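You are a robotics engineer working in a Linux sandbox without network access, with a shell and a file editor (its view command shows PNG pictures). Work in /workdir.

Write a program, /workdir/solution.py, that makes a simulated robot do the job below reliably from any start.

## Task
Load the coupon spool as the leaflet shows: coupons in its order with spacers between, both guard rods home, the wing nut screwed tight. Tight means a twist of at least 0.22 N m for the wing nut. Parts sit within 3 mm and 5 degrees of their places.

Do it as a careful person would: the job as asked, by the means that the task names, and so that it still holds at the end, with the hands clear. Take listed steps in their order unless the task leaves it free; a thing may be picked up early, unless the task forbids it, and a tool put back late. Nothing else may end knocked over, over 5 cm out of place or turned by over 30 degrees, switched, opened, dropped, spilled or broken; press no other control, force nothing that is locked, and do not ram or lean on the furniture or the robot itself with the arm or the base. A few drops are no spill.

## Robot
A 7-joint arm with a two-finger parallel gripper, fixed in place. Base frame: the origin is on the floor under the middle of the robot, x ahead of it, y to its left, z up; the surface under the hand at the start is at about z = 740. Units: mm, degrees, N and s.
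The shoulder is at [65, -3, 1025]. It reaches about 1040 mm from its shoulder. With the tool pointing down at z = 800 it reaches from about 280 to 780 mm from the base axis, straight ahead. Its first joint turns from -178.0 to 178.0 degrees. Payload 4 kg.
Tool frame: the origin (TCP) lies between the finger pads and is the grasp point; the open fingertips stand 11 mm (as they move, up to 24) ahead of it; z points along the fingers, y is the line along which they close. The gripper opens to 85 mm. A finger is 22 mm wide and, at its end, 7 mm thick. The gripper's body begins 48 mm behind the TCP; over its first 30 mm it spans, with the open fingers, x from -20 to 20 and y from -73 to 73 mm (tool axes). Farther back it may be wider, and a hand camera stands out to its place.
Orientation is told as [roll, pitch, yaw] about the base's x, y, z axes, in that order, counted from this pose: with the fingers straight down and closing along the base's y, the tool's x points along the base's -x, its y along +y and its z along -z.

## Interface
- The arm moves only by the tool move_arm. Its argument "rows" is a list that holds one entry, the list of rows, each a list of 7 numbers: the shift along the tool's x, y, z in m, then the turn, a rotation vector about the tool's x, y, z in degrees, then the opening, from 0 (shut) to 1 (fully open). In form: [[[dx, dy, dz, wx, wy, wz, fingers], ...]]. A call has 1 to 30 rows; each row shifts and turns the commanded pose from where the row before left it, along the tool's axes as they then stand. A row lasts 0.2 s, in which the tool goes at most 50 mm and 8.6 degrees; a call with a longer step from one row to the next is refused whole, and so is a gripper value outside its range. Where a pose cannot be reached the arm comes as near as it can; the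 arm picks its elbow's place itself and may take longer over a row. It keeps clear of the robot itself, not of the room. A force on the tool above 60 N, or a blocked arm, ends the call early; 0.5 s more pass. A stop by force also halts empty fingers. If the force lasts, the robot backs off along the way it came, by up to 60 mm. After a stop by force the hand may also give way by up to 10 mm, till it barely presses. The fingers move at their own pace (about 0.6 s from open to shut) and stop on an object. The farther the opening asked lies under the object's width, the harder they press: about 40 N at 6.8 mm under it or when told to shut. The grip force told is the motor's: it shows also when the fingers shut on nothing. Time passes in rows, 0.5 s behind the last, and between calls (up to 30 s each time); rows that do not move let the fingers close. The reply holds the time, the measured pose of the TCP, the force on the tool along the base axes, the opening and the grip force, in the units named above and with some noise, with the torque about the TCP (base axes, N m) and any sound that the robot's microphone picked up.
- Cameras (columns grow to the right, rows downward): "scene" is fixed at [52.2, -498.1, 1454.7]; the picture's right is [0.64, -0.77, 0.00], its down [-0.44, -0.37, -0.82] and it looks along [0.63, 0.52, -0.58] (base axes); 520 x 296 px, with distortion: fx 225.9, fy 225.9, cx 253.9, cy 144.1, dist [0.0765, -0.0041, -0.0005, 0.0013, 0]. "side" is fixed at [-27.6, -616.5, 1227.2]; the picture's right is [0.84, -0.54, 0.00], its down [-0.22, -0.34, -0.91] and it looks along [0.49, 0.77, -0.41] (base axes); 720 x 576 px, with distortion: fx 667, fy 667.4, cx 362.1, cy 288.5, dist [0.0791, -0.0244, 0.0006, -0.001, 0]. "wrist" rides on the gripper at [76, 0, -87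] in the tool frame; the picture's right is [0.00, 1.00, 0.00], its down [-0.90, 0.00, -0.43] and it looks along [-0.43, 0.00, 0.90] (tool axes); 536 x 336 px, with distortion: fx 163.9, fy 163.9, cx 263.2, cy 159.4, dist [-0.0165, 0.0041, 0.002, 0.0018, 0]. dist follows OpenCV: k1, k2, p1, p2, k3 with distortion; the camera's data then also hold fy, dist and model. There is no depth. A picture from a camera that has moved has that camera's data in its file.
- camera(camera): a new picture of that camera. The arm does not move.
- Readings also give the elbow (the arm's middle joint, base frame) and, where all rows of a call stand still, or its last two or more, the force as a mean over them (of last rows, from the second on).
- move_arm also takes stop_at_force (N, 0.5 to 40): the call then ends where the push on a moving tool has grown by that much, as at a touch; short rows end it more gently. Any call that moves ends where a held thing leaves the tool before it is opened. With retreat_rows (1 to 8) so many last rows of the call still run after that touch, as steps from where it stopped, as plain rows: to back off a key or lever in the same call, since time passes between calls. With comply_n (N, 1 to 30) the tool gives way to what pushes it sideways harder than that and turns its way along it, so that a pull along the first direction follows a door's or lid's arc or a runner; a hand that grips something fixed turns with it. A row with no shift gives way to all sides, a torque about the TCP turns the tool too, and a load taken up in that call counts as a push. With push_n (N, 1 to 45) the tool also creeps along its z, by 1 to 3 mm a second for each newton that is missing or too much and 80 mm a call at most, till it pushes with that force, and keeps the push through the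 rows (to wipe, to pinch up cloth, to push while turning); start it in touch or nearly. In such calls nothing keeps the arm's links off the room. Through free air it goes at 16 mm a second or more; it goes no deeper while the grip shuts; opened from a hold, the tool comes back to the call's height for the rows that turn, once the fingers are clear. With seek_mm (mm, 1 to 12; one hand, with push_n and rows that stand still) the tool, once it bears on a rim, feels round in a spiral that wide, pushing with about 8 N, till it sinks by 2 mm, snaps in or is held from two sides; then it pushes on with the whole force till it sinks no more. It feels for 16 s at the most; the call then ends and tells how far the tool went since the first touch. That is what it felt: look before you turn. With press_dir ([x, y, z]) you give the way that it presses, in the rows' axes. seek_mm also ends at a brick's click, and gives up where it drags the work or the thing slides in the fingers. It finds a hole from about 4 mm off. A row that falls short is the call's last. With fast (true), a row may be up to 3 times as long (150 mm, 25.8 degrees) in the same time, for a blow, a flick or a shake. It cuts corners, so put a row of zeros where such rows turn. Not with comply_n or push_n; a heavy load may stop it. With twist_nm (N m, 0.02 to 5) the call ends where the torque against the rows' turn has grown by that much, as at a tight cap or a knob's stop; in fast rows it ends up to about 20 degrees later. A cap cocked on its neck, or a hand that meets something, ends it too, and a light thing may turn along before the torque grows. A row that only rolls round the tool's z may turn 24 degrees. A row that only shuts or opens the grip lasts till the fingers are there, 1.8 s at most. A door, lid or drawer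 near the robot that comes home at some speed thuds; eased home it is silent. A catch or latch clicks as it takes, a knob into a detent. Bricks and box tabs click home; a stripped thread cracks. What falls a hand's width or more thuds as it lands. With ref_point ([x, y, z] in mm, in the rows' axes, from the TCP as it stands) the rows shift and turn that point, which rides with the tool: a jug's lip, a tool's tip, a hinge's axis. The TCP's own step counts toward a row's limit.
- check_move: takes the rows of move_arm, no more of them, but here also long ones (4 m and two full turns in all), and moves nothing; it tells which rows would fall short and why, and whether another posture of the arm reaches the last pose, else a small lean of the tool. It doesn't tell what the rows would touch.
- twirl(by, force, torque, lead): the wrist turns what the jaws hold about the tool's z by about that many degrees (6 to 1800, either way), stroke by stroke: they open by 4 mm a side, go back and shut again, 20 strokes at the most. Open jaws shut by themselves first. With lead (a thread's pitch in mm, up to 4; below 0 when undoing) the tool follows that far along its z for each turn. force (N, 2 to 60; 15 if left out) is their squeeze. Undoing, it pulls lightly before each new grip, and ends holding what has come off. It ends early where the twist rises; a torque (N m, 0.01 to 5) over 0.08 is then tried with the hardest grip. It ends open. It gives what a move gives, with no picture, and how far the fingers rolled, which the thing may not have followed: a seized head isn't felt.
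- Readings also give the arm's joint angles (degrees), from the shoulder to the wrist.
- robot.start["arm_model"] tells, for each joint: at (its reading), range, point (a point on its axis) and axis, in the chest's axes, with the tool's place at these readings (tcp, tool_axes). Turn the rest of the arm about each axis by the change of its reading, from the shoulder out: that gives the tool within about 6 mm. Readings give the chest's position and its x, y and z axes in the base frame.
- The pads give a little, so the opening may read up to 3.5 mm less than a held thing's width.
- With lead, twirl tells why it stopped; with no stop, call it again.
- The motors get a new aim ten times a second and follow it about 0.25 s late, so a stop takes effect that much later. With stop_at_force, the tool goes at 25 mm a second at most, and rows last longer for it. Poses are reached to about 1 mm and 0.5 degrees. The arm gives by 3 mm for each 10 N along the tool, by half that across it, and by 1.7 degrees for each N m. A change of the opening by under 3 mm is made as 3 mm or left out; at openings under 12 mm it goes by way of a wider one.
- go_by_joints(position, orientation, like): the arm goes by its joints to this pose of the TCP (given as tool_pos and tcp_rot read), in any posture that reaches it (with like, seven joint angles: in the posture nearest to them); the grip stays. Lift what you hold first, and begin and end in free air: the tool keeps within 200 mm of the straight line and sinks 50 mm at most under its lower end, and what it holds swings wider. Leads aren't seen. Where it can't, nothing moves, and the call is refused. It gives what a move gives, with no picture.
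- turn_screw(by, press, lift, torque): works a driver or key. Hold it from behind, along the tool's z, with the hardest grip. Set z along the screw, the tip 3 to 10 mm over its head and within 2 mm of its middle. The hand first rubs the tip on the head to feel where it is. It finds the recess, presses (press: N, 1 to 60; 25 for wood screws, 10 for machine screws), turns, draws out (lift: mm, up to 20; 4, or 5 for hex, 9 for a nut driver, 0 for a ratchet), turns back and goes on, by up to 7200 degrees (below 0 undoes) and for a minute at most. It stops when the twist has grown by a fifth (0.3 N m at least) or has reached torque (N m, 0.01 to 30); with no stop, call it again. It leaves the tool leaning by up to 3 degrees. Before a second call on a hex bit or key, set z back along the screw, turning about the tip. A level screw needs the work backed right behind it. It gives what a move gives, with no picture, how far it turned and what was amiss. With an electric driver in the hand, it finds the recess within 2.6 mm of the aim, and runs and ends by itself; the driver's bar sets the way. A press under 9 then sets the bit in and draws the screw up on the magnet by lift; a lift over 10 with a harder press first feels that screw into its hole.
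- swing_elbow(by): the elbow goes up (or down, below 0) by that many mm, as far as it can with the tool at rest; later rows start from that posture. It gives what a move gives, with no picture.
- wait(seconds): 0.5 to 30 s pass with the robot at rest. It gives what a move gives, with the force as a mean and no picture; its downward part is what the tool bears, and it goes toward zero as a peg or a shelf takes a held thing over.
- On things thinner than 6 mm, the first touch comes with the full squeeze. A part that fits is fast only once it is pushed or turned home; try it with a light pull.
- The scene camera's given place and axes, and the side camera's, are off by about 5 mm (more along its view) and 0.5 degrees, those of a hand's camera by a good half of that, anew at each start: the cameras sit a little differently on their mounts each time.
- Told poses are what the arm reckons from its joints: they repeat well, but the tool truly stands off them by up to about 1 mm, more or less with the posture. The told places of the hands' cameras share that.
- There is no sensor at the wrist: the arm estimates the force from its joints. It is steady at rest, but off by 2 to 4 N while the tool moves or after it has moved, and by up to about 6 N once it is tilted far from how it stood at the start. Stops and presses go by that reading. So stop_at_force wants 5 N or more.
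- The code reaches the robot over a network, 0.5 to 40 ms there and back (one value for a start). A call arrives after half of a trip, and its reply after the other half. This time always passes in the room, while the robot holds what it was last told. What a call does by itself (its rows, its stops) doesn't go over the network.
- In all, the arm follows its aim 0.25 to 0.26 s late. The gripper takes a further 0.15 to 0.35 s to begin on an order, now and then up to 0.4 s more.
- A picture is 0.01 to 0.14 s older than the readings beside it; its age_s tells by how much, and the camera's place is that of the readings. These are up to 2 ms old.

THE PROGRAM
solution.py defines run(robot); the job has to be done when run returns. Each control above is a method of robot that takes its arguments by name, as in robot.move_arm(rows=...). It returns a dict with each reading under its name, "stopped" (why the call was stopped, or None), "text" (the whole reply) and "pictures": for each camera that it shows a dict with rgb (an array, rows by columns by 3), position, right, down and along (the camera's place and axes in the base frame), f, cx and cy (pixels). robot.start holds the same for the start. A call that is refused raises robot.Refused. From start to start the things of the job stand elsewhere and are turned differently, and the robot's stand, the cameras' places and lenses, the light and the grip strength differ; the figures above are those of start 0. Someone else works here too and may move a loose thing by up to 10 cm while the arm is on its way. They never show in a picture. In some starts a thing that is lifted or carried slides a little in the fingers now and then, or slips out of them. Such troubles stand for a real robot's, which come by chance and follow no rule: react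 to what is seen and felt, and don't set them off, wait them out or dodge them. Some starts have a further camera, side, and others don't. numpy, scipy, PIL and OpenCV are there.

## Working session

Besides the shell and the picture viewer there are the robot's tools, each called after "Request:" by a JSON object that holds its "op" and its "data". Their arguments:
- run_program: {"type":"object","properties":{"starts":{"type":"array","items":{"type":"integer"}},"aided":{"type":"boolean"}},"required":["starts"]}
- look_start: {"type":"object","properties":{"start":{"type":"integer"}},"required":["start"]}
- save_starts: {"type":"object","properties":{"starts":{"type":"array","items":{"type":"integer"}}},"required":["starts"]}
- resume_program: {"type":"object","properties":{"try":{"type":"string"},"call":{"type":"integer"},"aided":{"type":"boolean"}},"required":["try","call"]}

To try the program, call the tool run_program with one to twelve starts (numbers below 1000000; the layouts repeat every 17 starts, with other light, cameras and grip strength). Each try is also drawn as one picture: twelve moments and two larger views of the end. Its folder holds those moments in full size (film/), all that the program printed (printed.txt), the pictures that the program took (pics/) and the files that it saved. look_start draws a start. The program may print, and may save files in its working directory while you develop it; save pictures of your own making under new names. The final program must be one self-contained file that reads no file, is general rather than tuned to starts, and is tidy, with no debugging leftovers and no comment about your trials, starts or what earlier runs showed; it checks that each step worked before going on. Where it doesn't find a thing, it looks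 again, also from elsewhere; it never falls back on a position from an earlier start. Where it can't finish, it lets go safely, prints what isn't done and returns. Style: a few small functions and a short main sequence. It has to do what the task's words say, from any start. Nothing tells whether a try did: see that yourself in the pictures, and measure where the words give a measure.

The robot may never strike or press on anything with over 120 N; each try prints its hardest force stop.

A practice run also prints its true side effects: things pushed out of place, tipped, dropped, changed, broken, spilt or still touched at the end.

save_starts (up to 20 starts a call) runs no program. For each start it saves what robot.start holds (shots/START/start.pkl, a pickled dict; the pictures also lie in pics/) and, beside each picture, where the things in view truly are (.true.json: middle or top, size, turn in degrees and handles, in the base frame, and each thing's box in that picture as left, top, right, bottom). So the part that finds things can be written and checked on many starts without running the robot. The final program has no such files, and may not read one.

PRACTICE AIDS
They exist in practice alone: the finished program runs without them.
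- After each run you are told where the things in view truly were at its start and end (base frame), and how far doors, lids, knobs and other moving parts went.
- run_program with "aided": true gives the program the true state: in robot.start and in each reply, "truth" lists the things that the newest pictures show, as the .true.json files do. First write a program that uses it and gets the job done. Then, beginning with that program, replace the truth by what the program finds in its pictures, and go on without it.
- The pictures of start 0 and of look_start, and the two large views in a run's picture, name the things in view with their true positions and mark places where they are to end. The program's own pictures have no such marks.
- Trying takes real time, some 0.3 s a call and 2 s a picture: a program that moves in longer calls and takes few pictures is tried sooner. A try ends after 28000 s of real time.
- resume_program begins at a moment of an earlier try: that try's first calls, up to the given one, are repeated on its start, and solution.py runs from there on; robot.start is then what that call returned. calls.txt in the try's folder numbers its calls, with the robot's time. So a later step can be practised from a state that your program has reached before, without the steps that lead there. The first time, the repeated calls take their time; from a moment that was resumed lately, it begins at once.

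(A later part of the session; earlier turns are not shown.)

```bash
cd /workdir && wc -l src/*.py && cat src/a_geom.py src/b_view.py
```

```text
  262 src/a_geom.py
  191 src/b_view.py
  133 src/c_arm.py
  134 src/d_map.py
  229 src/e_plan.py
  482 src/f_steps.py
 1431 total
"""Loads the coupon spool as its leaflet shows, guided by the wrist camera.

Every part has a simple solid model. Parts are found in a top-down map of the
bench and then measured by fitting the model's edges to close pictures, on the
bench as well as in the hand. Units: mm, degrees, N. Poses are 4 x 4 matrices.
"""
from collections import namedtuple
from contextlib import suppress
from dataclasses import dataclass
from functools import lru_cache
from itertools import product

import cv2
import numpy as np
from numpy.linalg import inv, norm
from scipy.spatial import ConvexHull
from scipy.spatial.transform import Rotation

# The coupons with their colours, from the bottom up as the leaflet shows them.
LEAFLET_ORDER = {"copper": "orange", "scaled": "black", "brass": "yellow", "coated": "green", "aluminium": "white"}
STEPS = [name for coupon in LEAFLET_ORDER for name in (coupon, "spacer")] + ["bar", "rod", "rod", "nut"]

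FIXTURES = ["base", "board", "holder", "leaflet"]

BENCH = 740.0
PLATE, COLLAR, POST = 16.0, 30.5, 155.0     # heights on the spool base
ROD_HOLE, SHAFT = 60.0, 130.0               # from the post to a guard rod; the length under its head
PEG, HOLDER_SLOT = 22.0, (30.0, 0, 134.0)   # where coupons and rods are kept
SHOULDER = np.array([60.0, 0.0, 1025.0])
UPPER_ARM, FOREARM, WRIST = 420.8, 314.4, 310.0     # from the shoulder to elbow, wrist joint and TCP
REACH = (262.0, 715.0)                      # usable span from shoulder to wrist
MAX_SPIN = 160.0                            # hand's heading against the arm's
CLEAR = POST + 30                           # over the bench, where hand and load pass everything
LIFT = 45.0                                 # straight up, till a part is free of its peg or holder
NUT_START, PITCH = 143.0, 1.25               # where the nut rests on the thread; how far a turn takes it
JAMMED = 11.0                               # the slope at which the top bar wedges on post and rod
BAR_LEAD = 2.5                              # by how much the nut drags the top bar round as it tightens
TIGHT = 0.6                                 # N m; the task's 0.22, and a margin for the rough reading
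RIGHTING = 60.0                             # the hand's lean as it stands a lying part up
UP = np.array([0.0, 0.0, 1.0])


class Trouble(Exception):
    """A step went wrong, but may be tried again."""


class Blocked(Trouble):
    """The robot's own stand is in the arm's way."""


# ---------------------------------------------------------------- geometry

def pose(at=(0, 0, 0), turn=(0, 0, 0)):
    """The pose with this origin and rotation vector."""
    result = np.eye(4)
    result[:3, :3] = Rotation.from_rotvec(turn, degrees=True).as_matrix()
    result[:3, 3] = at
    return result


def numbers(frame):
    """Origin and rotation vector of a pose, as six numbers."""
    return np.r_[frame[:3, 3], Rotation.from_matrix(frame[:3, :3]).as_rotvec(degrees=True)]


def placed(frame, points):
    return np.asarray(points) @ frame[:3, :3].T + frame[:3, 3]


def around(span, step):
    return np.arange(-span, span + step / 2, step)


def raised(frame, height):
    return pose(height * UP) @ frame


def nudged(frame, change):
    """The pose shifted along, and turned in place about, the room's axes by six numbers."""
    return pose(frame[:3, 3] + change[:3], change[3:]) @ pose(-frame[:3, 3]) @ frame


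def every_turn(frame, step):
    return [frame @ pose(turn=turn * UP) for turn in range(-90, 90, step)]


def bearing(vector):
    return np.degrees(np.arctan2(vector[1], vector[0]))


def wrap(angle, period=360):
    return (angle + period / 2) % period - period / 2


def hand_pose(at, heading, lean=0.0):
    """Fingers down, camera towards heading; a lean swings the fingers that way."""
    return pose(at, heading * UP) @ pose(turn=(0, -lean, 0)) @ pose(turn=(180, 0, 0))


def heading_of(tool):
    return bearing(tool[:3, 1]) + 90


class Solid:
    """A convex body whose edges are sampled in short pieces."""

    def __init__(self, corners, piece=2.0, hollow=False):
        hull, self.hollow = ConvexHull(corners), hollow
        self.faces = hull.equations
        self.planes = np.unique(hull.equations.round(5), axis=0)
        pieces = []
        for i, k in product(range(len(hull.simplices)), range(3)):
            j = hull.neighbors[i, k]
            bend = self.faces[i, :3] @ self.faces[j, :3]
            if j > i and bend < 0.9999:
                a, b = hull.points[np.delete(hull.simplices[i], k)]
                n = int(np.ceil(norm(b - a) / piece))
                pieces += [(a + (b - a) * (m + 0.5) / n, (b - a) / n, (i, j), bend < 0.8) for m in range(n)]
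        self.points, self.steps, self.sides, self.sharp = map(np.array, zip(*pieces))

    def edges(self, eye):
        """Middles and lengthwise steps of the edges that face eye, and which of them are mere creases."""
        front = (self.faces @ np.r_[eye, 1] > 0)[self.sides]
        shown = (front[:, 0] != front[:, 1]) | (front[:, 0] & self.sharp)
        return self.points[shown], self.steps[shown], front[shown].all(1) != self.hollow

    def hides(self, points, eye, margin):
        """Which of the points lie behind this body, grown by margin."""
        a = points @ self.planes[:, :3].T + self.planes[:, 3] - margin
        b = self.planes @ np.r_[eye, 1] - margin
        cut = a / np.where(np.abs(a - b) < 1e-9, 1e-9, a - b)
        return np.where(a > b, cut, 0).max(1).clip(0) < np.where(a <= b, cut, 1).min(1).clip(None, 1)

    def gap(self, points):
        """A lower bound of the distance to the nearest of the points."""
        return (points @ self.planes[:, :3].T + self.planes[:, 3]).max(1).min()


def block(xs, ys, zs, piece=2.0):
    return Solid(list(product(xs, ys, zs)), piece)


def cylinder(radius, low, high, x=0.0, y=0.0, **options):
    angles = np.radians(np.arange(0, 360, 10))
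    return Solid([(x + radius * np.cos(a), y + radius * np.sin(a), z) for a in angles for z in (low, high)], **options)


def hole(radius, face, x=0.0):
    """A hole's rim in the face at this height: a plug that barely stands out."""
    return cylinder(radius, face - 2, face + 0.02, x, hollow=True)


def fingertips(width):
    """How far the fingertips stand ahead of the TCP at this opening."""
    return 57.15 * np.sqrt(1 - (width / 114.3 - 0.1) ** 2) - 32.9


@lru_cache(maxsize=None)
def hand_solids(width):
    """Fingers and palm, then gripper body, wrist and the two camera housings."""
    tip, half, solids = fingertips(width), width / 2, []
    for side in (-1, 1):
        def level(x, inner, outer, z):
            return list(product((-x, x), (side * inner, side * outer), (z,)))
        solids += [Solid(level(11, half, half + 7, tip) + level(11, half, half + 7, tip - 38), 5),
                   Solid(level(8, half + 6, half + 11, tip - 11) + level(14, half + 6, half + 24, tip - 40), 5),
                   Solid(level(20, half + 1, half + 31, tip - 37) + level(20, 8, 73, -90), 8)]
    return solids + [block((-20, 20), (-40, 40), (-80, -48), 8), cylinder(40, -145, -78, piece=30),
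                     cylinder(49, -360, -145, piece=40), block((-60, 102), (-20, 20), (-122, -72), 8),
                     block((0, 90), (-48, 48), (-175, -138), 12)]


@dataclass(eq=False)
class Kind:
    """A kind of thing in its own axes; z runs along its hole or shaft."""
    solids: list
    colour: str
    size: tuple             # its outline from above: length and width, or a diameter
    holds: tuple = ()       # where it can be gripped, the best place first
    thick: float = 0.0      # what it adds to the stack
    round: bool = False
    lying: tuple = ()       # if it can lie on its side: the radius that it rests on, and the tilts of its axis


# The pads meet the part at frame and close along one of the ways (angles about its z); the tips reach depth lower.
Hold = namedtuple("Hold", "width frame depth ways")
ANY_WAY, ACROSS, ALONG = range(0, 360, 15), (90, 270), (0, 180)
WING = [(7, 1), (11, 2.5), (22, 12.3), (21.3, 22), (14.5, 22.6), (7, 9)]
PEGS = [(-42, -43), (42, -43), (-84, 43), (0, 43), (84, 43)]
KINDS = {
    name: Kind([cylinder(24.75, 0, 5), hole(5.8, 5)], colour, (48,), [Hold(48, pose(2.5 * UP), 8, ANY_WAY)], 5, True)
    for name, colour in LEAFLET_ORDER.items()
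} | {
    "spacer": Kind([cylinder(11.8, 0, 14), hole(5.7, 14)], "white", (23,),
                   [Hold(23, pose(7 * UP), 5.5, ANY_WAY), Hold(14, pose(7 * UP, (0, 90, 0)), 5.5, ALONG)],
                   14, True, (11.5, [90])),
    "bar": Kind([block((-75.5, 75.5), (-16, 16), (0, 10)), hole(5.7, 10), hole(4.7, 10, ROD_HOLE),
                 hole(4.7, 10, -ROD_HOLE)], "red", (152, 32),
                [Hold(32, pose((x, 0, 5)), 3.5, ACROSS) for x in (0, -20, 20, -40, 40, -60, 60)], 10),
    "rod": Kind([cylinder(7.9, 0, 16), cylinder(3.9, -SHAFT, 0.5, piece=4)], "black", (17,),
                [Hold(16, pose(9 * UP), 7, ANY_WAY)]
                + [Hold(7.5, pose(-z * UP, (0, skew, 0)), 4, ALONG)
                   for skew in (0, -25, 25) for z in (55, 25, 90, 120)],
                0, True, (8, [90])),
    "nut": Kind([cylinder(8.7, 0, 11.7), hole(4.5, 11.7)]
                + [Solid([(s * x, y, z) for x, z in WING for y in (-2.1, 2.1)]) for s in (-1, 1)], "yellow", (44, 22),
                [Hold(18, pose(6 * UP), 3, ACROSS), Hold(44, pose(17.5 * UP), 8, ALONG),
                 Hold(16, pose(8 * UP, (0, 90, 0)), 7, ALONG)], 0, False, (9.5, [90, 120])),
    "base": Kind([block((-80, 80), (-42, 42), (PLATE - 0.3, PLATE), 3), cylinder(11.5, 15, COLLAR),
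                  cylinder(4.8, 29, 132, piece=4), cylinder(3.9, 131, POST - 1.5),
                  hole(5.7, PLATE, ROD_HOLE), hole(5.7, PLATE, -ROD_HOLE)], "any", (160, 84)),
    "holder": Kind([block((-55, 55), (-28, 28), (0, 40), 3)], "any", (114, 60)),
    "board": Kind([block((-120, 120), (-80, 80), (0, 8), 4)]
                  + [cylinder(radius, 8, top, *peg, piece=8) for peg in PEGS for radius, top in ((11, PEG), (4, 28))],
                  "any", (240, 160)),
    "leaflet": Kind([Solid([(x, y, z) for x in (-210, 210) for y, z in ((-8, 0), (186, 0), (119, 265))], 4)],
                    "bulky", (420, 20)),
}


@dataclass(eq=False)
class Thing:
    name: str
    pose: np.ndarray

    @property
    def kind(self):
        return KINDS[self.name]

    @property
    def at(self):
        return self.pose[:3, 3]

    @property
    def middle(self):
        return (self.pose @ self.kind.holds[0].frame)[:3, 3] if self.kind.holds else self.at

    @property
    def upright(self):
        return self.pose[2, 2] > 0.7


def points_of(solids, frame):
    return placed(frame, np.vstack([s.points for s in solids]))


def gap_between(solids, frame, thing):
    """The clearance between a thing and these solids, which stand at frame."""
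    between = inv(thing.pose) @ frame
    mine, its = points_of(solids, between), points_of(thing.kind.solids, inv(between))[::3]
    return min([s.gap(mine) for s in thing.kind.solids] + [s.gap(its) for s in solids])


def floor_under(point, things):
    """The height of the bench under the point, or of the fixture or the part of the stack that stands there."""
    floors = [BENCH]
    for thing in things:
        top = thing.at[2] + thing.kind.solids[0].points[:, 2].max()
        if thing.name in ("board", "base", "holder") or thing.kind.thick and BENCH + COLLAR < top < point[2]:
            floors += [top] * bool((np.abs(placed(inv(thing.pose), point)[:2]) < np.divide(thing.kind.size, 2)).all())
    return max(floors)


# ---------------------------------------------------------------- measuring in pictures

CAMERA_ON_TOOL = pose((76.3, 0, -87.3)) @ pose(turn=(0, -25.48, 0)) @ pose(turn=(0, 0, 90))
MOUNT_DOUBT = np.array([3, 3, 3, 0.3, 0.3, 0.3])
ON_BENCH = np.array([8, 8, 0.01, 0.01, 0.01, 8])     # doubts about a pose, as six numbers


class View:
    """A wrist picture. mount, shared by all views, corrects the camera's told pose."""

    def __init__(self, picture, width, mount, held=None):
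        self.rgb = picture["rgb"].astype(np.float32)
        self.width, self.mount = int(round(width)), mount
        self.told = pose(picture["position"])
        self.told[:3, :3] = Rotation.from_matrix(
            np.column_stack([picture[k] for k in ("right", "down", "along")])).as_matrix()
        self.tool = self.told @ inv(CAMERA_ON_TOOL)
        self.load = [Thing(held.name, self.tool @ held.pose)] if held else []
        self.focal = np.array([picture["f"], picture.get("fy", picture["f"])])
        self.centre = np.array([picture["cx"], picture["cy"]])
        self.distortion = picture.get("dist", np.zeros(5))
        light = cv2.GaussianBlur((self.rgb / 255) ** 2, (0, 0), 0.6)      # edges are true in linear light
        gain = 16 / np.sqrt(cv2.GaussianBlur(light.mean(2), (0, 0), 4)[..., None] + 0.01)
        self.slopes = [cv2.Sobel(light, cv2.CV_32F, *order) * gain for order in ((1, 0), (0, 1))]

    @property
    def camera(self):
        return self.told @ pose(self.mount[:3], self.mount[3:])

    def pixels(self, points, camera=None):
        seen = placed(inv(self.camera if camera is None else camera), points)
        x, y = np.moveaxis((seen[..., :2] / seen[..., 2:].clip(1)).clip(-3, 3), -1, 0)
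        k1, k2, p1, p2, k3 = self.distortion
        r2 = x * x + y * y
        radial = 1 + r2 * (k1 + r2 * (k2 + r2 * k3))
        return self.centre + self.focal * np.stack([x * radial + 2 * p1 * x * y + p2 * (r2 + 2 * x * x),
                                                    y * radial + 2 * p2 * x * y + p1 * (r2 + 2 * y * y)], -1)

    def outline(self, thing, others):
        """The thing's visible edge points (own axes), their normals and weights (pixels of outline)."""
        eye = self.camera[:3, 3]
        own_eye = placed(inv(thing.pose), eye)
        points, steps, crease = map(np.concatenate, zip(*(s.edges(own_eye) for s in thing.kind.solids)))
        world = placed(thing.pose, points)
        pixels = self.pixels(world)
        shown = (pixels > 4).all(1) & (pixels < np.array(self.rgb.shape[1::-1]) - 5).all(1)
        screens = [(thing.kind.solids, thing.pose, -0.1), (hand_solids(self.width)[:7], self.tool, 1.0)]
        screens += [(o.kind.solids, o.pose, 0.5) for o in others + self.load
                    if o is not thing and norm((o.at - thing.at)[:2]) < 220]
        for solids, frame, margin in screens:
            for solid in solids:
                shown[shown] = ~solid.hides(placed(inv(frame), world[shown]), placed(inv(frame), eye), margin)
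        along = self.pixels(placed(thing.pose, points + steps))[shown] - pixels[shown]
        length = norm(along, axis=1) + 1e-9
        faint = np.where(crease[shown], 0.05 if thing.kind.colour == "black" else 0.4, 1)
        telling = np.where(points[shown, 2] < 1 - SHAFT, 5, 1)      # only its tip shows how a rod slopes
        return points[shown], along[:, ::-1] * [-1, 1] / length[:, None], length * faint * telling

    def contrast(self, pixels, normals):
        """The change of colour per pixel across the edges; one row for each normal."""
        dx, dy = (cv2.remap(s, pixels.astype(np.float32), None, cv2.INTER_CUBIC) for s in self.slopes)
        return norm(dx * normals[:, None, :1] + dy * normals[:, None, 1:], axis=2)

    def nearest_edges(self, pixels, normals, span):
        """How far along each normal the picture's edge lies, and how clear it is (0 to 1)."""
        shifts = np.arange(-span - 0.5, span + 0.6, 0.5)
        profile = self.contrast(pixels[:, None] + shifts[:, None] * normals[:, None], normals)
        inner = profile[:, 1:-1]
        peak = (inner >= profile[:, :-2]) & (inner > profile[:, 2:])
        best = np.argmax(peak * np.sqrt(inner) * np.exp(-1.4 * (shifts[1:-1] / span) ** 2), 1)
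        rows = np.arange(len(best))
        a, b, c = (profile[rows, best + k] for k in range(3))
        shift = shifts[best + 1] + 0.25 * ((a - c) / np.minimum(a - 2 * b + c, -1e-6)).clip(-1, 1)
        return shift, peak[rows, best] * ((b - 3) / 12).clip(0, 1)


def edge_equations(thing, view, others, span):
    """Weighted equations that move the thing (6 unknowns) and the camera (6) onto the edges."""
    points, normals, length = view.outline(thing, others)
    if len(points) < 5:
        return np.zeros((0, 12)), np.zeros(0)
    world, camera = placed(thing.pose, points), view.camera
    pixels = view.pixels(world)
    shift, clear = view.nearest_edges(pixels, normals, span)
    nudges = 0.05 * np.eye(6)
    moved = ([view.pixels(placed(nudged(thing.pose, d), points), camera) for d in nudges]
             + [view.pixels(world, camera @ pose(d[:3], d[3:])) for d in nudges])
    slopes = ((np.array(moved) - pixels) * normals).sum(2).T / 0.05
    weight = np.sqrt(clear * length / (1 + (3 * shift / span) ** 2))
    return slopes * weight[:, None], shift * weight


def fit(things, views, others, doubt=ON_BENCH, spans=(4, 3, 2, 1.5, 1.5), calibrate=False):
    """Moves the things, and with calibrate the camera's mount, till their edges match."""
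    gone, mount = np.zeros((len(things), 6)), views[0].mount
    stiff = np.r_[np.tile(1 / doubt, len(things)), 1 / MOUNT_DOUBT if calibrate else np.full(6, 1e4)]
    for span in spans:
        left, right = [np.diag(stiff)], [-stiff * np.r_[gone.ravel(), mount * calibrate]]
        for (i, thing), view in product(enumerate(things), views):
            slopes, shift = edge_equations(thing, view, others, span)
            rows = np.zeros((len(shift), len(stiff)))
            rows[:, 6 * i:6 * i + 6], rows[:, -6:] = slopes[:, :6], slopes[:, 6:]
            left.append(rows)
            right.append(shift)
        step = np.linalg.lstsq(np.vstack(left), np.concatenate(right), rcond=None)[0].reshape(-1, 6)
        for thing, change in zip(things, step):
            thing.pose = nudged(thing.pose, change)
        gone += step[:-1]
        mount += step[-1] * calibrate


def evidence(thing, views, others):
    """How much of the thing's outline the pictures bear out, and how much of it should show (pixels)."""
    sums = np.zeros(2)
    for view in views:
        points, normals, length = view.outline(thing, others)
        if len(points) >= 5:
            shift, clear = view.nearest_edges(view.pixels(placed(thing.pose, points)), normals, 1.5)
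            sums += length @ (np.sqrt(clear) * (np.abs(shift) < 0.8)), length.sum()
    return sums


def quality(thing, views, others):
    """The share of the thing's visible edges that the pictures bear out."""
    found, total = evidence(thing, views, others)
    return found / max(total, 25)


def enough(name):
    """The quality at which a thing counts as seen; a rod's shiny shaft and the grey holder have faint edges."""
    return 0.3 if name in ("rod", "holder") else 0.42


def search(thing, views, others, heading=0.0, **ranges):
    """Moves the thing to the best of a grid of shifts (x, y, z) and turns (rx, ry, rz), x towards heading.

    Returns how much the pictures speak for it there.
    """
    grid = np.array(list(product(*(ranges.get(k, [0.0]) for k in ("x", "y", "z", "rx", "ry", "rz")))))
    grid = placed(pose(turn=heading * UP), grid.reshape(-1, 2, 3)).reshape(-1, 6)
    turns = Rotation.from_rotvec(grid[:, 3:], degrees=True).as_matrix()
    score = -1e-3 * norm(grid, axis=1)
    for view in views:
        points, normals, length = view.outline(thing, others)
        for batch in np.array_split(np.arange(len(grid)), len(grid) // 100 + 1) if len(points) >= 5 else []:
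            moved = np.einsum("kij,nj->nki", turns[batch], points @ thing.pose[:3, :3].T) + grid[batch, :3] + thing.at
            score[batch] += length @ (np.sqrt(view.contrast(view.pixels(moved), normals).clip(2, 30)) - 2.8)
    thing.pose = nudged(thing.pose, grid[np.argmax(score)])
    return score.max()


def settled(thing, others):
    """The thing; a lying rod has sunk till its head and its shaft rest on what is under them."""
    if thing.name == "rod" and not thing.upright:
        height = floor_under(thing.middle, others) + thing.kind.lying[0]
        level = pose((*thing.middle[:2], height), (bearing(thing.pose[:3, 2]) + 90) * UP)
        rise = max(np.arctan2(floor_under(placed(level, (0, far, 0)), others) + 4 - height, far)
                   for far in range(40, 140, 11))
        thing.pose = level @ pose(turn=(90 + np.degrees(rise), 0, 0)) @ inv(thing.kind.holds[0].frame)
    return thing


def locate(thing, views, others, reach, guesses=(), swing=None):
    """Measures a resting thing within reach (and swing) of its pose, or of the best guess. Returns the quality."""
    others = [t for t in others if t is not thing]
    trials = [settled(Thing(thing.name, guess), others) for guess in guesses or [thing.pose]]
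    shifts = around(reach, reach / 5)
    turns = around(swing or reach, 2) if len(trials) == 1 or thing.name == "rod" else [0]
    best = max(trials, key=lambda t: search(t, views, others, x=shifts, y=shifts,
                                            rz=[0] if t.kind.round and t.upright else turns))
    search(settled(best, others), views, others, x=around(1.2, 0.6), y=around(1.2, 0.6),
           rz=[0] if best.kind.round and best.upright else around(1, 0.5))
    tilt = 3 * (best.name == "nut" and not best.upright)
    fit([best], views, others, ON_BENCH + [0, 0, 0, tilt, tilt, 0], (2, 2, 1.5, 1.5))
    thing.pose = best.pose
    return quality(best, views, others)


def resting_poses(thing, others):
    """The ways in which a thing may stand or lie about where it is."""
    kind = thing.kind
    spot = np.r_[thing.middle[:2], floor_under(thing.middle, others) if kind.holds else BENCH]
    if not kind.lying:
        flat = pose(spot, bearing(thing.pose[:3, 0]) * UP)
        over_pegs = thing.name in LEAFLET_ORDER and BENCH < spot[2] < BENCH + PLATE - 1
        return [flat, raised(flat, BENCH + PEG - spot[2])] if over_pegs else [flat]
    radius, tilts = kind.lying
    return ([] if thing.name == "rod" else every_turn(pose(spot), 180 if kind.round else 15)) + [
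        pose(spot + radius * UP, turn * UP) @ pose(turn=(tilt, 0, 0)) @ inv(kind.holds[0].frame)
        for turn in ANY_WAY for tilt in tilts]
```

```bash
cd /workdir && cat src/c_arm.py src/d_map.py
```

```text
# ---------------------------------------------------------------- moving the arm

def to_polar(tool):
    """A pose as the wrist's distance and bearing from the arm's axis, height, spin and tilt."""
    wrist, heading = placed(tool, -WRIST * UP) - SHOULDER, heading_of(tool)
    tilt = numbers(inv(hand_pose((0, 0, 0), heading)) @ tool)[3:]
    return np.r_[norm(wrist[:2]), bearing(wrist), tool[2, 3], wrap(heading - bearing(wrist)), tilt]


def from_polar(out, azimuth, height, spin, *tilt):
    wrist = placed(pose(SHOULDER, azimuth * UP), (out, 0, 0))
    tool = hand_pose(wrist, azimuth + spin) @ pose(turn=tilt) @ pose(WRIST * UP)
    return raised(tool, height - tool[2, 3])


def in_reach(tool):
    """The pose, shifted towards or away from the arm's axis as far as the reach demands."""
    wrist = placed(tool, -WRIST * UP) - SHOULDER
    out = np.sqrt(max(np.clip(norm(wrist), *REACH) ** 2 - wrist[2] ** 2, 0))
    return pose(np.r_[wrist[:2] * (out / norm(wrist[:2]) - 1), 0]) @ tool


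def wrist_joints(tool):
    """The last three joint angles at this pose, with the elbow over the line from shoulder to wrist."""
    wrist = placed(tool, -WRIST * UP) - SHOULDER
    span = norm(wrist)
    pitch = np.arccos(wrist[2] / span) + np.arccos((span ** 2 + FOREARM ** 2 - UPPER_ARM ** 2) / (2 * span * FOREARM))
    forearm = pose(turn=bearing(wrist) * UP) @ pose(turn=(0, np.degrees(pitch), 0))
    return Rotation.from_matrix((forearm.T @ tool @ pose(turn=180 * UP))[:3, :3]).as_euler("ZYZ", degrees=True)


def reachable(tool):
    if not np.allclose(in_reach(tool), tool) or abs(to_polar(tool)[3]) > MAX_SPIN:
        return False
    swivel, bend, roll = wrist_joints(tool)
    return abs(swivel) < 130 and 14 < bend < 110 and abs(roll) < MAX_SPIN


def sampled(curve, step):
    """Poses along curve(0) to curve(1), close enough to be one row each; the last one twice."""
    marks = [curve(s) for s in np.linspace(0, 1, 9)]
    strides = np.array([numbers(inv(a) @ b) for a, b in zip(marks, marks[1:])])
    count = 8 * max(norm(strides[:, :3], axis=1).max() / step, norm(strides[:, 3:], axis=1).max() / 8)
    return [curve(s) for s in np.linspace(0, 1, int(count) + 2)[1:]] + [marks[-1]]


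def line(start, end, step=35):
    change = numbers(inv(start) @ end)
    return sampled(lambda s: start @ pose(s * change[:3], s * change[3:]), step)


class Arm:
    """The robot, moved by poses. Rows add to the commanded pose, which aim keeps track of."""

    def __init__(self, robot):
        self.robot, self.reading = robot, robot.start
        self.aim, self.opening = self.tool, 85.0

    @property
    def tool(self):
        frame = pose(self.reading["tool_pos"])
        frame[:3, :3] = Rotation.from_euler("xyz", self.reading["tcp_rot"], degrees=True).as_matrix() * [-1, 1, -1]
        return frame

    @property
    def width(self):
        return self.reading["width"]

    def rows(self, path):
        """The rows that lead from aim through the poses, in the robot's tenths, and where each ends."""
        rows, passed = [], [self.aim]
        for target in path:
            stride = numbers(inv(passed[-1]) @ target).round(1)
            rows.append(np.r_[stride[:3] / 1000, stride[3:], self.opening / 85].tolist())
            passed.append(passed[-1] @ pose(stride[:3], stride[3:]))
        return [rows], passed

    def follow(self, path, **options):
        """Goes through the poses. Returns why the arm was stopped, or None."""
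        for first in range(0, len(path), 30):
            rows, passed = self.rows(path[first:first + 30])
            self.reading, self.aim = self.robot.move_arm(rows=rows, **options), passed[-1]
            stopped = self.reading["stopped"] or "out of reach" * ("out of reach" in self.reading["text"])
            if stopped:
                way = [p for a, b in zip(passed, passed[1:]) for p in line(a, b, 0.5)]
                nearest = min(way, key=lambda p: norm(numbers(inv(p) @ self.tool)))
                self.aim = nearest if "on the row's line" in stopped else self.tool
                if "left the tool" in stopped:
                    raise Trouble("the part slipped out of the fingers")
                return stopped
        return None

    def move(self, path):
        """Goes through poses in free air, then draws aim towards the measured pose."""
        stopped = self.follow(path)
        if stopped:
            raise (Blocked if "robot's body" in stopped else Trouble)(f"the arm was stopped: {stopped}")
        off, play = numbers(inv(self.aim) @ self.tool), np.repeat([1.5, 0.5], 3)
        off -= 0.9 * off.clip(-play, play)
        self.aim = self.aim @ pose(off[:3], off[3:])
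        if norm(off) > 6:
            raise Trouble("the arm fell short of its aim")

    def slide(self, target, step=35):
        self.move(line(self.aim, target, step))

    def feel(self, target, force=7):
        """Goes slowly towards target and stops at a touch. Returns how far short it ended."""
        self.follow(line(self.aim, target, 5), stop_at_force=force)
        return norm(self.tool[:3, 3] - target[:3, 3])

    def arc(self, start, end):
        """Poses from start to end round the arm's axis. The wrist is not wound up, nor spun while it leans far."""
        first, last, roll = to_polar(start), to_polar(end), self.reading["joint angles"][6]
        first[3] = roll + wrap(first[3] - roll)
        upright = [p * (np.arange(7) < 4) for p in (first, last) if abs(p[5]) > 30 and abs(last[3] - first[3]) > 20]
        marks = [first, *upright, last]
        return [p for a, b in zip(marks, marks[1:]) for p in sampled(lambda s: from_polar(*(a + s * (b - a))), 40)]

    def unwind(self):
        """Swings the elbow back over the line from shoulder to wrist; long ways let it drift aside."""
        turn, pitch, swivel, *_ = self.reading["joint angles"]
        if abs(swivel) > 18 and abs(pitch) > 12 and abs(turn - to_polar(self.tool)[1]) < 70:
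            self.reading = self.robot.swing_elbow(by=100)

    def set_opening(self, opening):
        self.opening = float(np.clip(opening, 0, 85))
        self.follow([self.aim])

    def twist(self):
        """The torque about the upright, at rest."""
        return self.robot.wait(seconds=0.5)["wrist_torque"][2]

# ---------------------------------------------------------------- finding things on the bench

MAP_STEP = 2.5
MAP_CELLS = np.mgrid[-100:920:MAP_STEP, -900:900:MAP_STEP].transpose(1, 2, 0)
TO_TINTS = np.array([[0.4, 0.4, 0.4], [3, -3, 0], [1.5, 1.5, -3]], np.float32).T / 3     # light, red, yellow
PALETTE = [("bench", -0.02, 0, 0), ("grey", -0.05, 0.16, -0.04), ("white", 0.12, 0.16, -0.03),
           ("black", -0.22, 0.16, -0.04), ("red", -0.12, 1.15, 0.55), ("orange", -0.04, 0.6, 0.7),
           ("yellow", -0.16, 0.22, 0.33), ("yellow", 0.06, 0.3, 0.68), ("green", -0.02, -0.4, 0.08)]


def top_view(views, height):
    """The median tints at this height, as seen from above, less the bench's own."""
    points = np.dstack([MAP_CELLS, np.full(MAP_CELLS.shape[:2], height)])
    layers = np.empty((len(views), *points.shape), np.float32)
    for view, layer in zip(views, layers):
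        tints, hand = np.log(view.rgb + 12) @ TO_TINTS, np.zeros(view.rgb.shape[:2], np.uint8)
        for body in ([placed(view.tool, s.points) for s in hand_solids(view.width)[:7]]
                     + [points_of(t.kind.solids, t.pose) for t in view.load]):
            cv2.fillConvexPoly(hand, cv2.convexHull(view.pixels(body).astype(np.int32)), 1)
        tints[cv2.dilate(hand, np.ones((9, 9))) > 0] = np.nan
        pixels = np.vstack([view.pixels(strip) for strip in np.array_split(points, 12)]).astype(np.float32)
        layer[:] = cv2.remap(tints, pixels, None, cv2.INTER_LINEAR, borderValue=[np.nan] * 3)
        rays = points - view.camera[:3, 3]
        layer[norm(rays[..., :2], axis=2) > -1.4 * rays[..., 2]] = np.nan
    layers.sort(0)
    count = np.isfinite(layers).sum(0, keepdims=True)
    tints = sum(np.take_along_axis(layers, k, 0)[0] for k in ((count - 1).clip(0) // 2, count // 2)) / 2
    seen = tints[count[0, ..., 0] > 0]
    return tints - np.median(seen[seen[:, 1] < np.percentile(seen[:, 1], 30)], 0)


def colour_map(views, clutter):
    """A mask for each colour on the bench top, seen from above; "any" is all but the bare bench."""
    tints = top_view(views, BENCH + 15)
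    unlike = [norm(tints - np.float32(tint), axis=2) for _, *tint in PALETTE]
    masks = {entry[0]: np.zeros(tints.shape[:2], bool) for entry in PALETTE}
    for (colour, *_), here in zip(PALETTE, unlike == np.min(unlike, 0)):
        masks[colour] |= here
    bare = cv2.erode(np.uint8(masks["bench"]), np.ones((5, 5)))
    outline = max(cv2.findContours(bare, cv2.RETR_EXTERNAL, cv2.CHAIN_APPROX_SIMPLE)[0], key=cv2.contourArea)
    top = (cv2.fillConvexPoly(bare * 0, cv2.convexHull(outline), 1) > 0) & np.isfinite(tints[..., 0])
    masks["any"] = ~masks["bench"]
    masks["bulky"] = grown(~grown(masks["bench"], 20), 20)
    return {colour: mask & top & (clutter is None or ~clutter) for colour, mask in masks.items()}


def grown(mask, margin):
    return cv2.dilate(np.uint8(mask), np.ones((int(2 * margin / MAP_STEP) + 1,) * 2)) > 0


def footprints(things, margin):
    """The cells that the things cover."""
    mask = np.zeros(MAP_CELLS.shape[:2], np.uint8)
    for thing in things:
        corners = (points_of(thing.kind.solids, thing.pose)[:, :2] - MAP_CELLS[0, 0]) / MAP_STEP
        cv2.fillConvexPoly(mask, cv2.convexHull(corners[:, ::-1].round().astype(np.int32)), 1)
    return grown(mask, margin)


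def likely_spots(inside, outside, size):
    """The six poses, with their merits, at which an outline of this size best parts the two masks."""
    offsets = around(MAP_STEP * (norm(size) // (2 * MAP_STEP) + 6), MAP_STEP)
    cells, half = np.dstack(np.meshgrid(offsets, offsets, 0, indexing="ij")), np.divide(size, 2)
    merit, angles = np.full(inside.shape, -1.0), np.zeros(inside.shape)
    for angle in range(0, 180 if len(size) == 2 else 1, 5):
        spots = np.abs(placed(pose(turn=-angle * UP), cells)[..., :2])
        beyond = (spots - half).max(2) if len(size) == 2 else norm(spots, axis=2) - half
        match = sum(cv2.filter2D(np.float32(mask), -1, band / band.sum(), borderType=cv2.BORDER_CONSTANT)
                    for mask, band in ((inside, np.abs(beyond + 5) < 4), (outside, np.abs(beyond - 7) < 4))) - 1
        angles[match > merit] = angle
        merit = np.maximum(merit, match)
    for _ in range(6):
        cell = np.unravel_index(merit.argmax(), merit.shape)
        spot = pose((*MAP_CELLS[cell], BENCH), angles[cell] * UP)
        yield spot if spot[:3, 1] @ spot[:3, 3] > 0 else spot @ pose(turn=180 * UP), merit[cell]
        merit[norm(MAP_CELLS - MAP_CELLS[cell], axis=2) < 20] = -1


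def best_views(views, thing, others):
    """The three views that show most of the thing's outline, and from steeply above."""
    def worth(view):
        sight = view.camera[:3, 3] - thing.at
        return view.outline(thing, others)[2].sum() * sight[2] / norm(sight)

    return sorted(views, key=worth)[-3:]


def candidates(name, masks, found):
    """Where to look for a thing: where its colour shows; white things also all over the base and the stack."""
    kind, bases = KINDS[name], [t for t in found if t.name == "base"]
    taken = [t for t in found if t.at[2] < BENCH + PEG + 4 and not (kind.holds and t.name in ("board", "base"))]
    plate = footprints(bases, 8) & masks["white"]
    ground = masks["bench"] | masks["grey"] | plate if kind.holds else masks["bench"]
    yield from likely_spots(masks[kind.colour] & ~plate & ~footprints(taken, 4),
                            ~masks[kind.colour] if name in LEAFLET_ORDER else ground, kind.size)
    for base, x, y in product(bases if kind.colour == "white" else [], around(72, 18), around(36, 18)):
        yield base.pose @ pose((x, y, 0)), 0.2
    stack = [t for t in found if t.kind.thick and t.at[2] > BENCH + COLLAR - 2]
    for top, way in product(stack[-1:] if name == "spacer" else [], ANY_WAY[::3]):
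        yield top.pose @ pose(turn=way * UP) @ pose((18, 0, top.kind.thick)), 0.2


def clashes(thing, others):
    return any(gap_between(thing.kind.solids, thing.pose, t) < -3.5 for t in others if t.name != "leaflet")


def find_one(name, views, masks, found):
    """The likeliest thing of this name that is not among those found, or None."""
    for holder, side in product([t for t in found if t.name == "holder" and name == "rod"], (-1, 1)):
        rod = Thing(name, holder.pose @ pose(np.multiply(HOLDER_SLOT, (side, 1, 1))))
        if all(norm(t.at - rod.at) > 20 for t in found) and locate(rod, best_views(views, rod, found), found, 6) > 0.5:
            return rod
    kind = KINDS[name]
    best, least = None, 0.68 if kind.holds else 0.42
    for spot, merit in candidates(name, masks, found):
        if merit < 0.15:
            continue
        guesses = resting_poses(Thing(name, spot), found)
        thing = Thing(name, guesses[0])
        support = locate(thing, best_views(views, thing, found), found, 9, guesses)
        if support + merit / 2 > least and (not kind.holds or support > enough(name) and not clashes(thing, found)):
            best, least = thing, support + merit / 2
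        if least > 0.92:
            break
    return best


def find_things(views, masks, names, known=()):
    """Small things are looked for after large ones, and black ones last, when the shadows are accounted for."""
    found = list(known)
    for name in sorted(names, key=lambda name: (KINDS[name].colour == "black", name == "spacer")):
        found += filter(None, [find_one(name, views, masks, found)])
    return found[len(known):]
```

```bash
cd /workdir && cat src/e_plan.py
```

```text
# ---------------------------------------------------------------- planning

# A hold taken in one way and at one lean, with so much spare opening and the hand shifted aside along the pads.
Grip = namedtuple("Grip", "hold way lean spare aside", defaults=(0, 16, 0))
DETOUR = 400        # the cost of a grip after which the part must be laid down and taken again


class Cell:
    """The arm, and what is known about the things around it."""

    def __init__(self, robot):
        self.arm, self.mount = Arm(robot), np.zeros(6)
        self.loose = []         # on the bench, the spool base among them
        self.fitted = {}        # on the spool, each with its pose on the base
        self.held = None        # in the hand, with its pose in the tool's axes
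        self.grip = None        # how it is held
        self.origin = None      # where it was picked up
        self.clutter = None     # map cells that hold what is no part of the job
        self.free = []          # spots of bare bench
        self.failed = []        # poses of the tool at which something went wrong

    @property
    def things(self):
        return self.loose + list(self.fitted)

    @property
    def base(self):
        return self.named("base")[0]

    def named(self, *names):
        return [t for t in self.things if t.name in names]

    def look(self):
        picture = self.arm.robot.camera(camera="wrist")["pictures"]["wrist"]
        return View(picture, self.arm.width, self.mount, self.held)


def clearance(tool, opening, things):
    """The least room between the hand at this pose and the things or the bench."""
    hand = hand_solids(int(opening))
    gaps = [gap_between(hand, tool, t) for t in things if norm((t.at - tool[:3, 3])[:2]) < 420]
    return min(gaps + [points_of(hand[2:3] + hand[5:], tool)[:, 2].min() - BENCH])


def crowding(tools, opening, things):
    """A cost for the hand coming close to things at these poses."""
    room = min(clearance(tool, opening, things) for tool in tools)
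    return 3 * max(0, 12 - room) if room > 1.5 else np.inf


def strain(cell, tool, rise):
    """A cost for how awkward the pose is for the arm, which must also reach rise above it."""
    _, _, _, spin, _, lean, _ = to_polar(tool)
    if lean < -42 or not reachable(tool) or not reachable(raised(tool, rise)):
        return np.inf
    failures = sum(norm((tool - failed)[:2, 3]) < 60 and norm(numbers(inv(failed) @ tool)[3:]) < 20
                   for failed in cell.failed)
    swivel = max(0, abs(wrist_joints(tool)[0]) - 70)
    return max(lean, -1.3 * lean) + lean ** 2 / 70 + abs(spin) / 20 + swivel / 2 + 20 * failures


def cheapest(options, rough, extra):
    """The least sum of two costs, and its option. extra is worked out only where it can matter."""
    least, best = np.inf, None
    for cost, option in sorted(((rough(option), option) for option in options), key=lambda pair: pair[0]):
        if cost < least:
            cost += extra(option)
        if cost < least:
            least, best = cost, option
    return least, best


def seat(cell, name):
    """Where the next part of this name belongs on the base, and from how far above that it goes on."""
    if name == "rod":
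        foot = np.array([ROD_HOLE * (-1) ** sum(t.name == "rod" for t in cell.fitted), 0, PLATE])
        mouth = placed(cell.fitted[cell.named("bar")[0]], (foot[0], 0, KINDS["bar"].thick))
        return pose(mouth, np.degrees(np.cross(UP, mouth - foot) / norm(mouth - foot))), SHAFT
    level = NUT_START if name == "nut" else COLLAR + sum(t.kind.thick for t in cell.fitted)
    return pose(level * UP), POST - level


def place_pose(cell, load, turn, depth):
    """The tool's pose that has the load, turned about its axis, this deep on the post or in the bar."""
    place, entry = seat(cell, load.name)
    return cell.base.pose @ place @ pose((entry - depth) * UP, turn * UP) @ inv(load.pose)


def plan_place(cell, load, grip):
    """The cost of the easiest way to put the load on, and the turn that it then has."""
    depth = SHAFT - 14 if load.name == "rod" else 11
    return cheapest(ALONG if load.name == "bar" else ANY_WAY,
                    lambda turn: strain(cell, place_pose(cell, load, turn, depth), depth + 25),
                    lambda turn: crowding([place_pose(cell, load, turn, depth)], grip.hold.width + 10,
                                          cell.named("base", "holder", "leaflet") + list(cell.fitted)[-3:]))


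def righting_cost(load):
    """A cost for how far from upright the hand can stand the load; it settles by itself from there."""
    cosine = (hand_pose((0, 0, 0), 0, RIGHTING) @ load.pose)[2, 2]
    tilt = np.degrees(np.arccos(np.clip(abs(cosine) if load.name == "spacer" else cosine, -1, 1)))
    return 2 * tilt if tilt < 36 and load.name in ("spacer", "nut") else np.inf


def plan_set_down(cell):
    """The tool's pose that stands the held part up on a free spot, or else lays it ready for a better grip."""
    def tools_for(option):
        tool = pose((*option[:2], 0), option[2] * UP) @ leaning
        part = Thing(load.name, tool @ load.pose)
        turn, lean = (180, 56) if load.name == "rod" else (0, -32)
        return [tool] + [hand_pose(part.middle + 10 * UP, bearing(part.pose[:3, 2]) + turn, lean)] * (not stands)

    def extra(option):
        tools = tools_for(option)
        room = min(gap_between(load.kind.solids, tools[0] @ load.pose, t) for t in cell.things)
        return np.inf if room < 20 else max(0, 70 - room) + crowding(
            [raised(tool, height) for tool in tools for height in (0, 60)], cell.grip.hold.width + 12, cell.things)

    load, stands = cell.held, righting_cost(cell.held) < np.inf
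    leans = [RIGHTING] if stands else sorted(range(-32, 57, 8), key=abs)
    leaning = min((hand_pose((0, 0, 0), 0, lean) for lean in leans),
                  key=lambda tool: round(abs((tool @ load.pose)[2, 2] - (not load.kind.lying)), 1))
    leaning = raised(leaning, BENCH + 2 - lowest_point(cell, leaning))
    spots = sorted(cell.free, key=lambda spot: norm(spot - cell.base.at[:2]))[:60]
    _, best = cheapest([(*spot, heading) for spot in spots for heading in ANY_WAY],
                       lambda option: sum(strain(cell, tool, CLEAR) for tool in tools_for(option)), extra)
    if not best:
        raise Trouble(f"there is no room to set the {load.name} down")
    return tools_for(best)[0]


def closing_line(thing, grip):
    return (thing.pose @ grip.hold.frame @ pose(turn=grip.way * UP))[:3, 0]


def grip_pose(cell, thing, grip):
    """The tool's pose for this grip, with the fingertips clear of what the thing rests on."""
    middle, sin = (thing.pose @ grip.hold.frame)[:3, 3], np.sin(np.radians(grip.lean))
    depth = min(grip.hold.depth, middle[2] - floor_under(middle, cell.loose) - 1.2)
    aside = 11 * sin * abs(sin) + grip.aside    # a lean brings the thing towards the pads' lower corner
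    ahead = (depth - 11 * abs(sin) + aside * sin) / np.sqrt(1 - sin ** 2)
    tool = hand_pose(middle, bearing(closing_line(thing, grip)) + 90, grip.lean)
    return tool @ pose((aside, 0, ahead - fingertips(grip.hold.width)))


def sidestep(cell, thing):
    """The shortest free shift that brings a thing out from under the parts on the spool."""
    roof = footprints([t for t in cell.fitted if t.at[2] > thing.middle[2]], 5)
    others = [t for t in cell.things if t is not thing]
    for far, way in product(range(0, 150, 7), ANY_WAY):
        shift = placed(pose(turn=way * UP), (far, 0, min(far, 4)))
        steps = [Thing(thing.name, pose(share * shift) @ thing.pose) for share in np.linspace(1, 0, far // 7 + 2)[:-1]]
        if not (roof & footprints(steps[:1], 0)).any() and not (far and any(clashes(t, others) for t in steps)):
            return pose(shift)
    raise Trouble(f"the {thing.name} is caught under the spool")


def held_as(thing, tool):
    return Thing(thing.name, inv(tool) @ thing.pose)


def regrip_cost(thing, load, grip):
    """A cost for how the load lies in the hand; DETOUR if it must be laid down and taken again.

    A rod goes on if it is held by its head, with the shaft ahead and where the camera sees it.
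    """
    if load.name == "rod":
        slope = np.degrees(np.arctan2(-load.pose[0, 2], -load.pose[2, 2]))
        return abs(slope) if grip.hold is load.kind.holds[0] and -19 < slope < 41 else DETOUR
    return 0 if thing.upright else min(righting_cost(load), DETOUR)


def goes_on(thing, load, grip):
    """Whether the thing can go on the spool without being set down first."""
    return (thing.upright or thing.name == "rod") and regrip_cost(thing, load, grip) < DETOUR


def plan_grip(cell, thing):
    """The easiest grip by which the thing can be picked up, and if possible put on as it is then held."""
    def rough(grip):
        slant, tool = np.degrees(abs(closing_line(thing, grip)[2])), grip_pose(cell, thing, grip)
        unusual = 20 * np.log2(1 + [h is grip.hold for h in thing.kind.holds].index(True))
        return np.inf if slant > 31 else (strain(cell, tool, LIFT) + slant + unusual + 2 * (16 - grip.spare)
                                          + 4 * abs(grip.aside) + regrip_cost(thing, held_as(thing, tool), grip))

    def extra(grip):
        tool, opening = grip_pose(cell, thing, grip), grip.hold.width + grip.spare
        load, top = held_as(thing, tool), in_reach(raised(shift @ tool, CLEAR))
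        cost = crowding([raised(tool, 3), raised(tool, 16), raised(tool, 32)], opening, others)
        if cost == np.inf or not reachable(top):
            return np.inf
        way_out = line(raised(shift @ tool, LIFT), top, 60)[:-1]
        if min(gap_between(thing.kind.solids, p @ load.pose, t) for p in way_out for t in others) < 5:
            return np.inf
        cost += crowding([raised(shift @ tool, 3)] + way_out, opening, others) + norm((top - tool)[:2, 3]) / 3
        return cost + (min(plan_place(cell, load, grip)[0], DETOUR) if goes_on(thing, load, grip) else 0)

    shift, others = sidestep(cell, thing), [t for t in cell.things if t is not thing]
    for spares, asides in (([16], [0]), ([16, 7], [0, -5, 5])):
        _, grip = cheapest([Grip(hold, *choice) for hold in thing.kind.holds
                            for choice in product(hold.ways, range(-40, 65, 8), spares, asides)], rough, extra)
        if grip:
            return grip
    raise Trouble(f"there is no way to grip the {thing.name}")


def lowest_point(cell, tool):
    """How low the hand and its load hang at this pose."""
    points = [points_of(hand_solids(int(cell.arm.opening)), tool)]
    points += [points_of(cell.held.kind.solids, tool @ cell.held.pose)] if cell.held else []
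    return np.vstack(points)[:, 2].min()


def overhead(cell, tool, extra=0):
    """The pose above this one at which hand and load pass over post and rods."""
    return in_reach(raised(tool, max(0, BENCH + CLEAR + extra - lowest_point(cell, tool))))


def travel(cell, target):
    """Goes up, across and down to target, higher where the leaflet is in the way."""
    arm = cell.arm
    arc = [arm.aim] + arm.arc(overhead(cell, arm.aim), overhead(cell, target))
    for extra in (0, 50, 100):
        across = [overhead(cell, tool, extra) for tool in arc]
        if all(clearance(tool, arm.opening, cell.named("leaflet")) > 15 for tool in across[1:-2]):
            break
    marks = [arm.aim] + across + [target]
    arm.move([tool for a, b in zip(marks, marks[1:]) for tool in line(a, b, 45)[:-1]] + [target])
```

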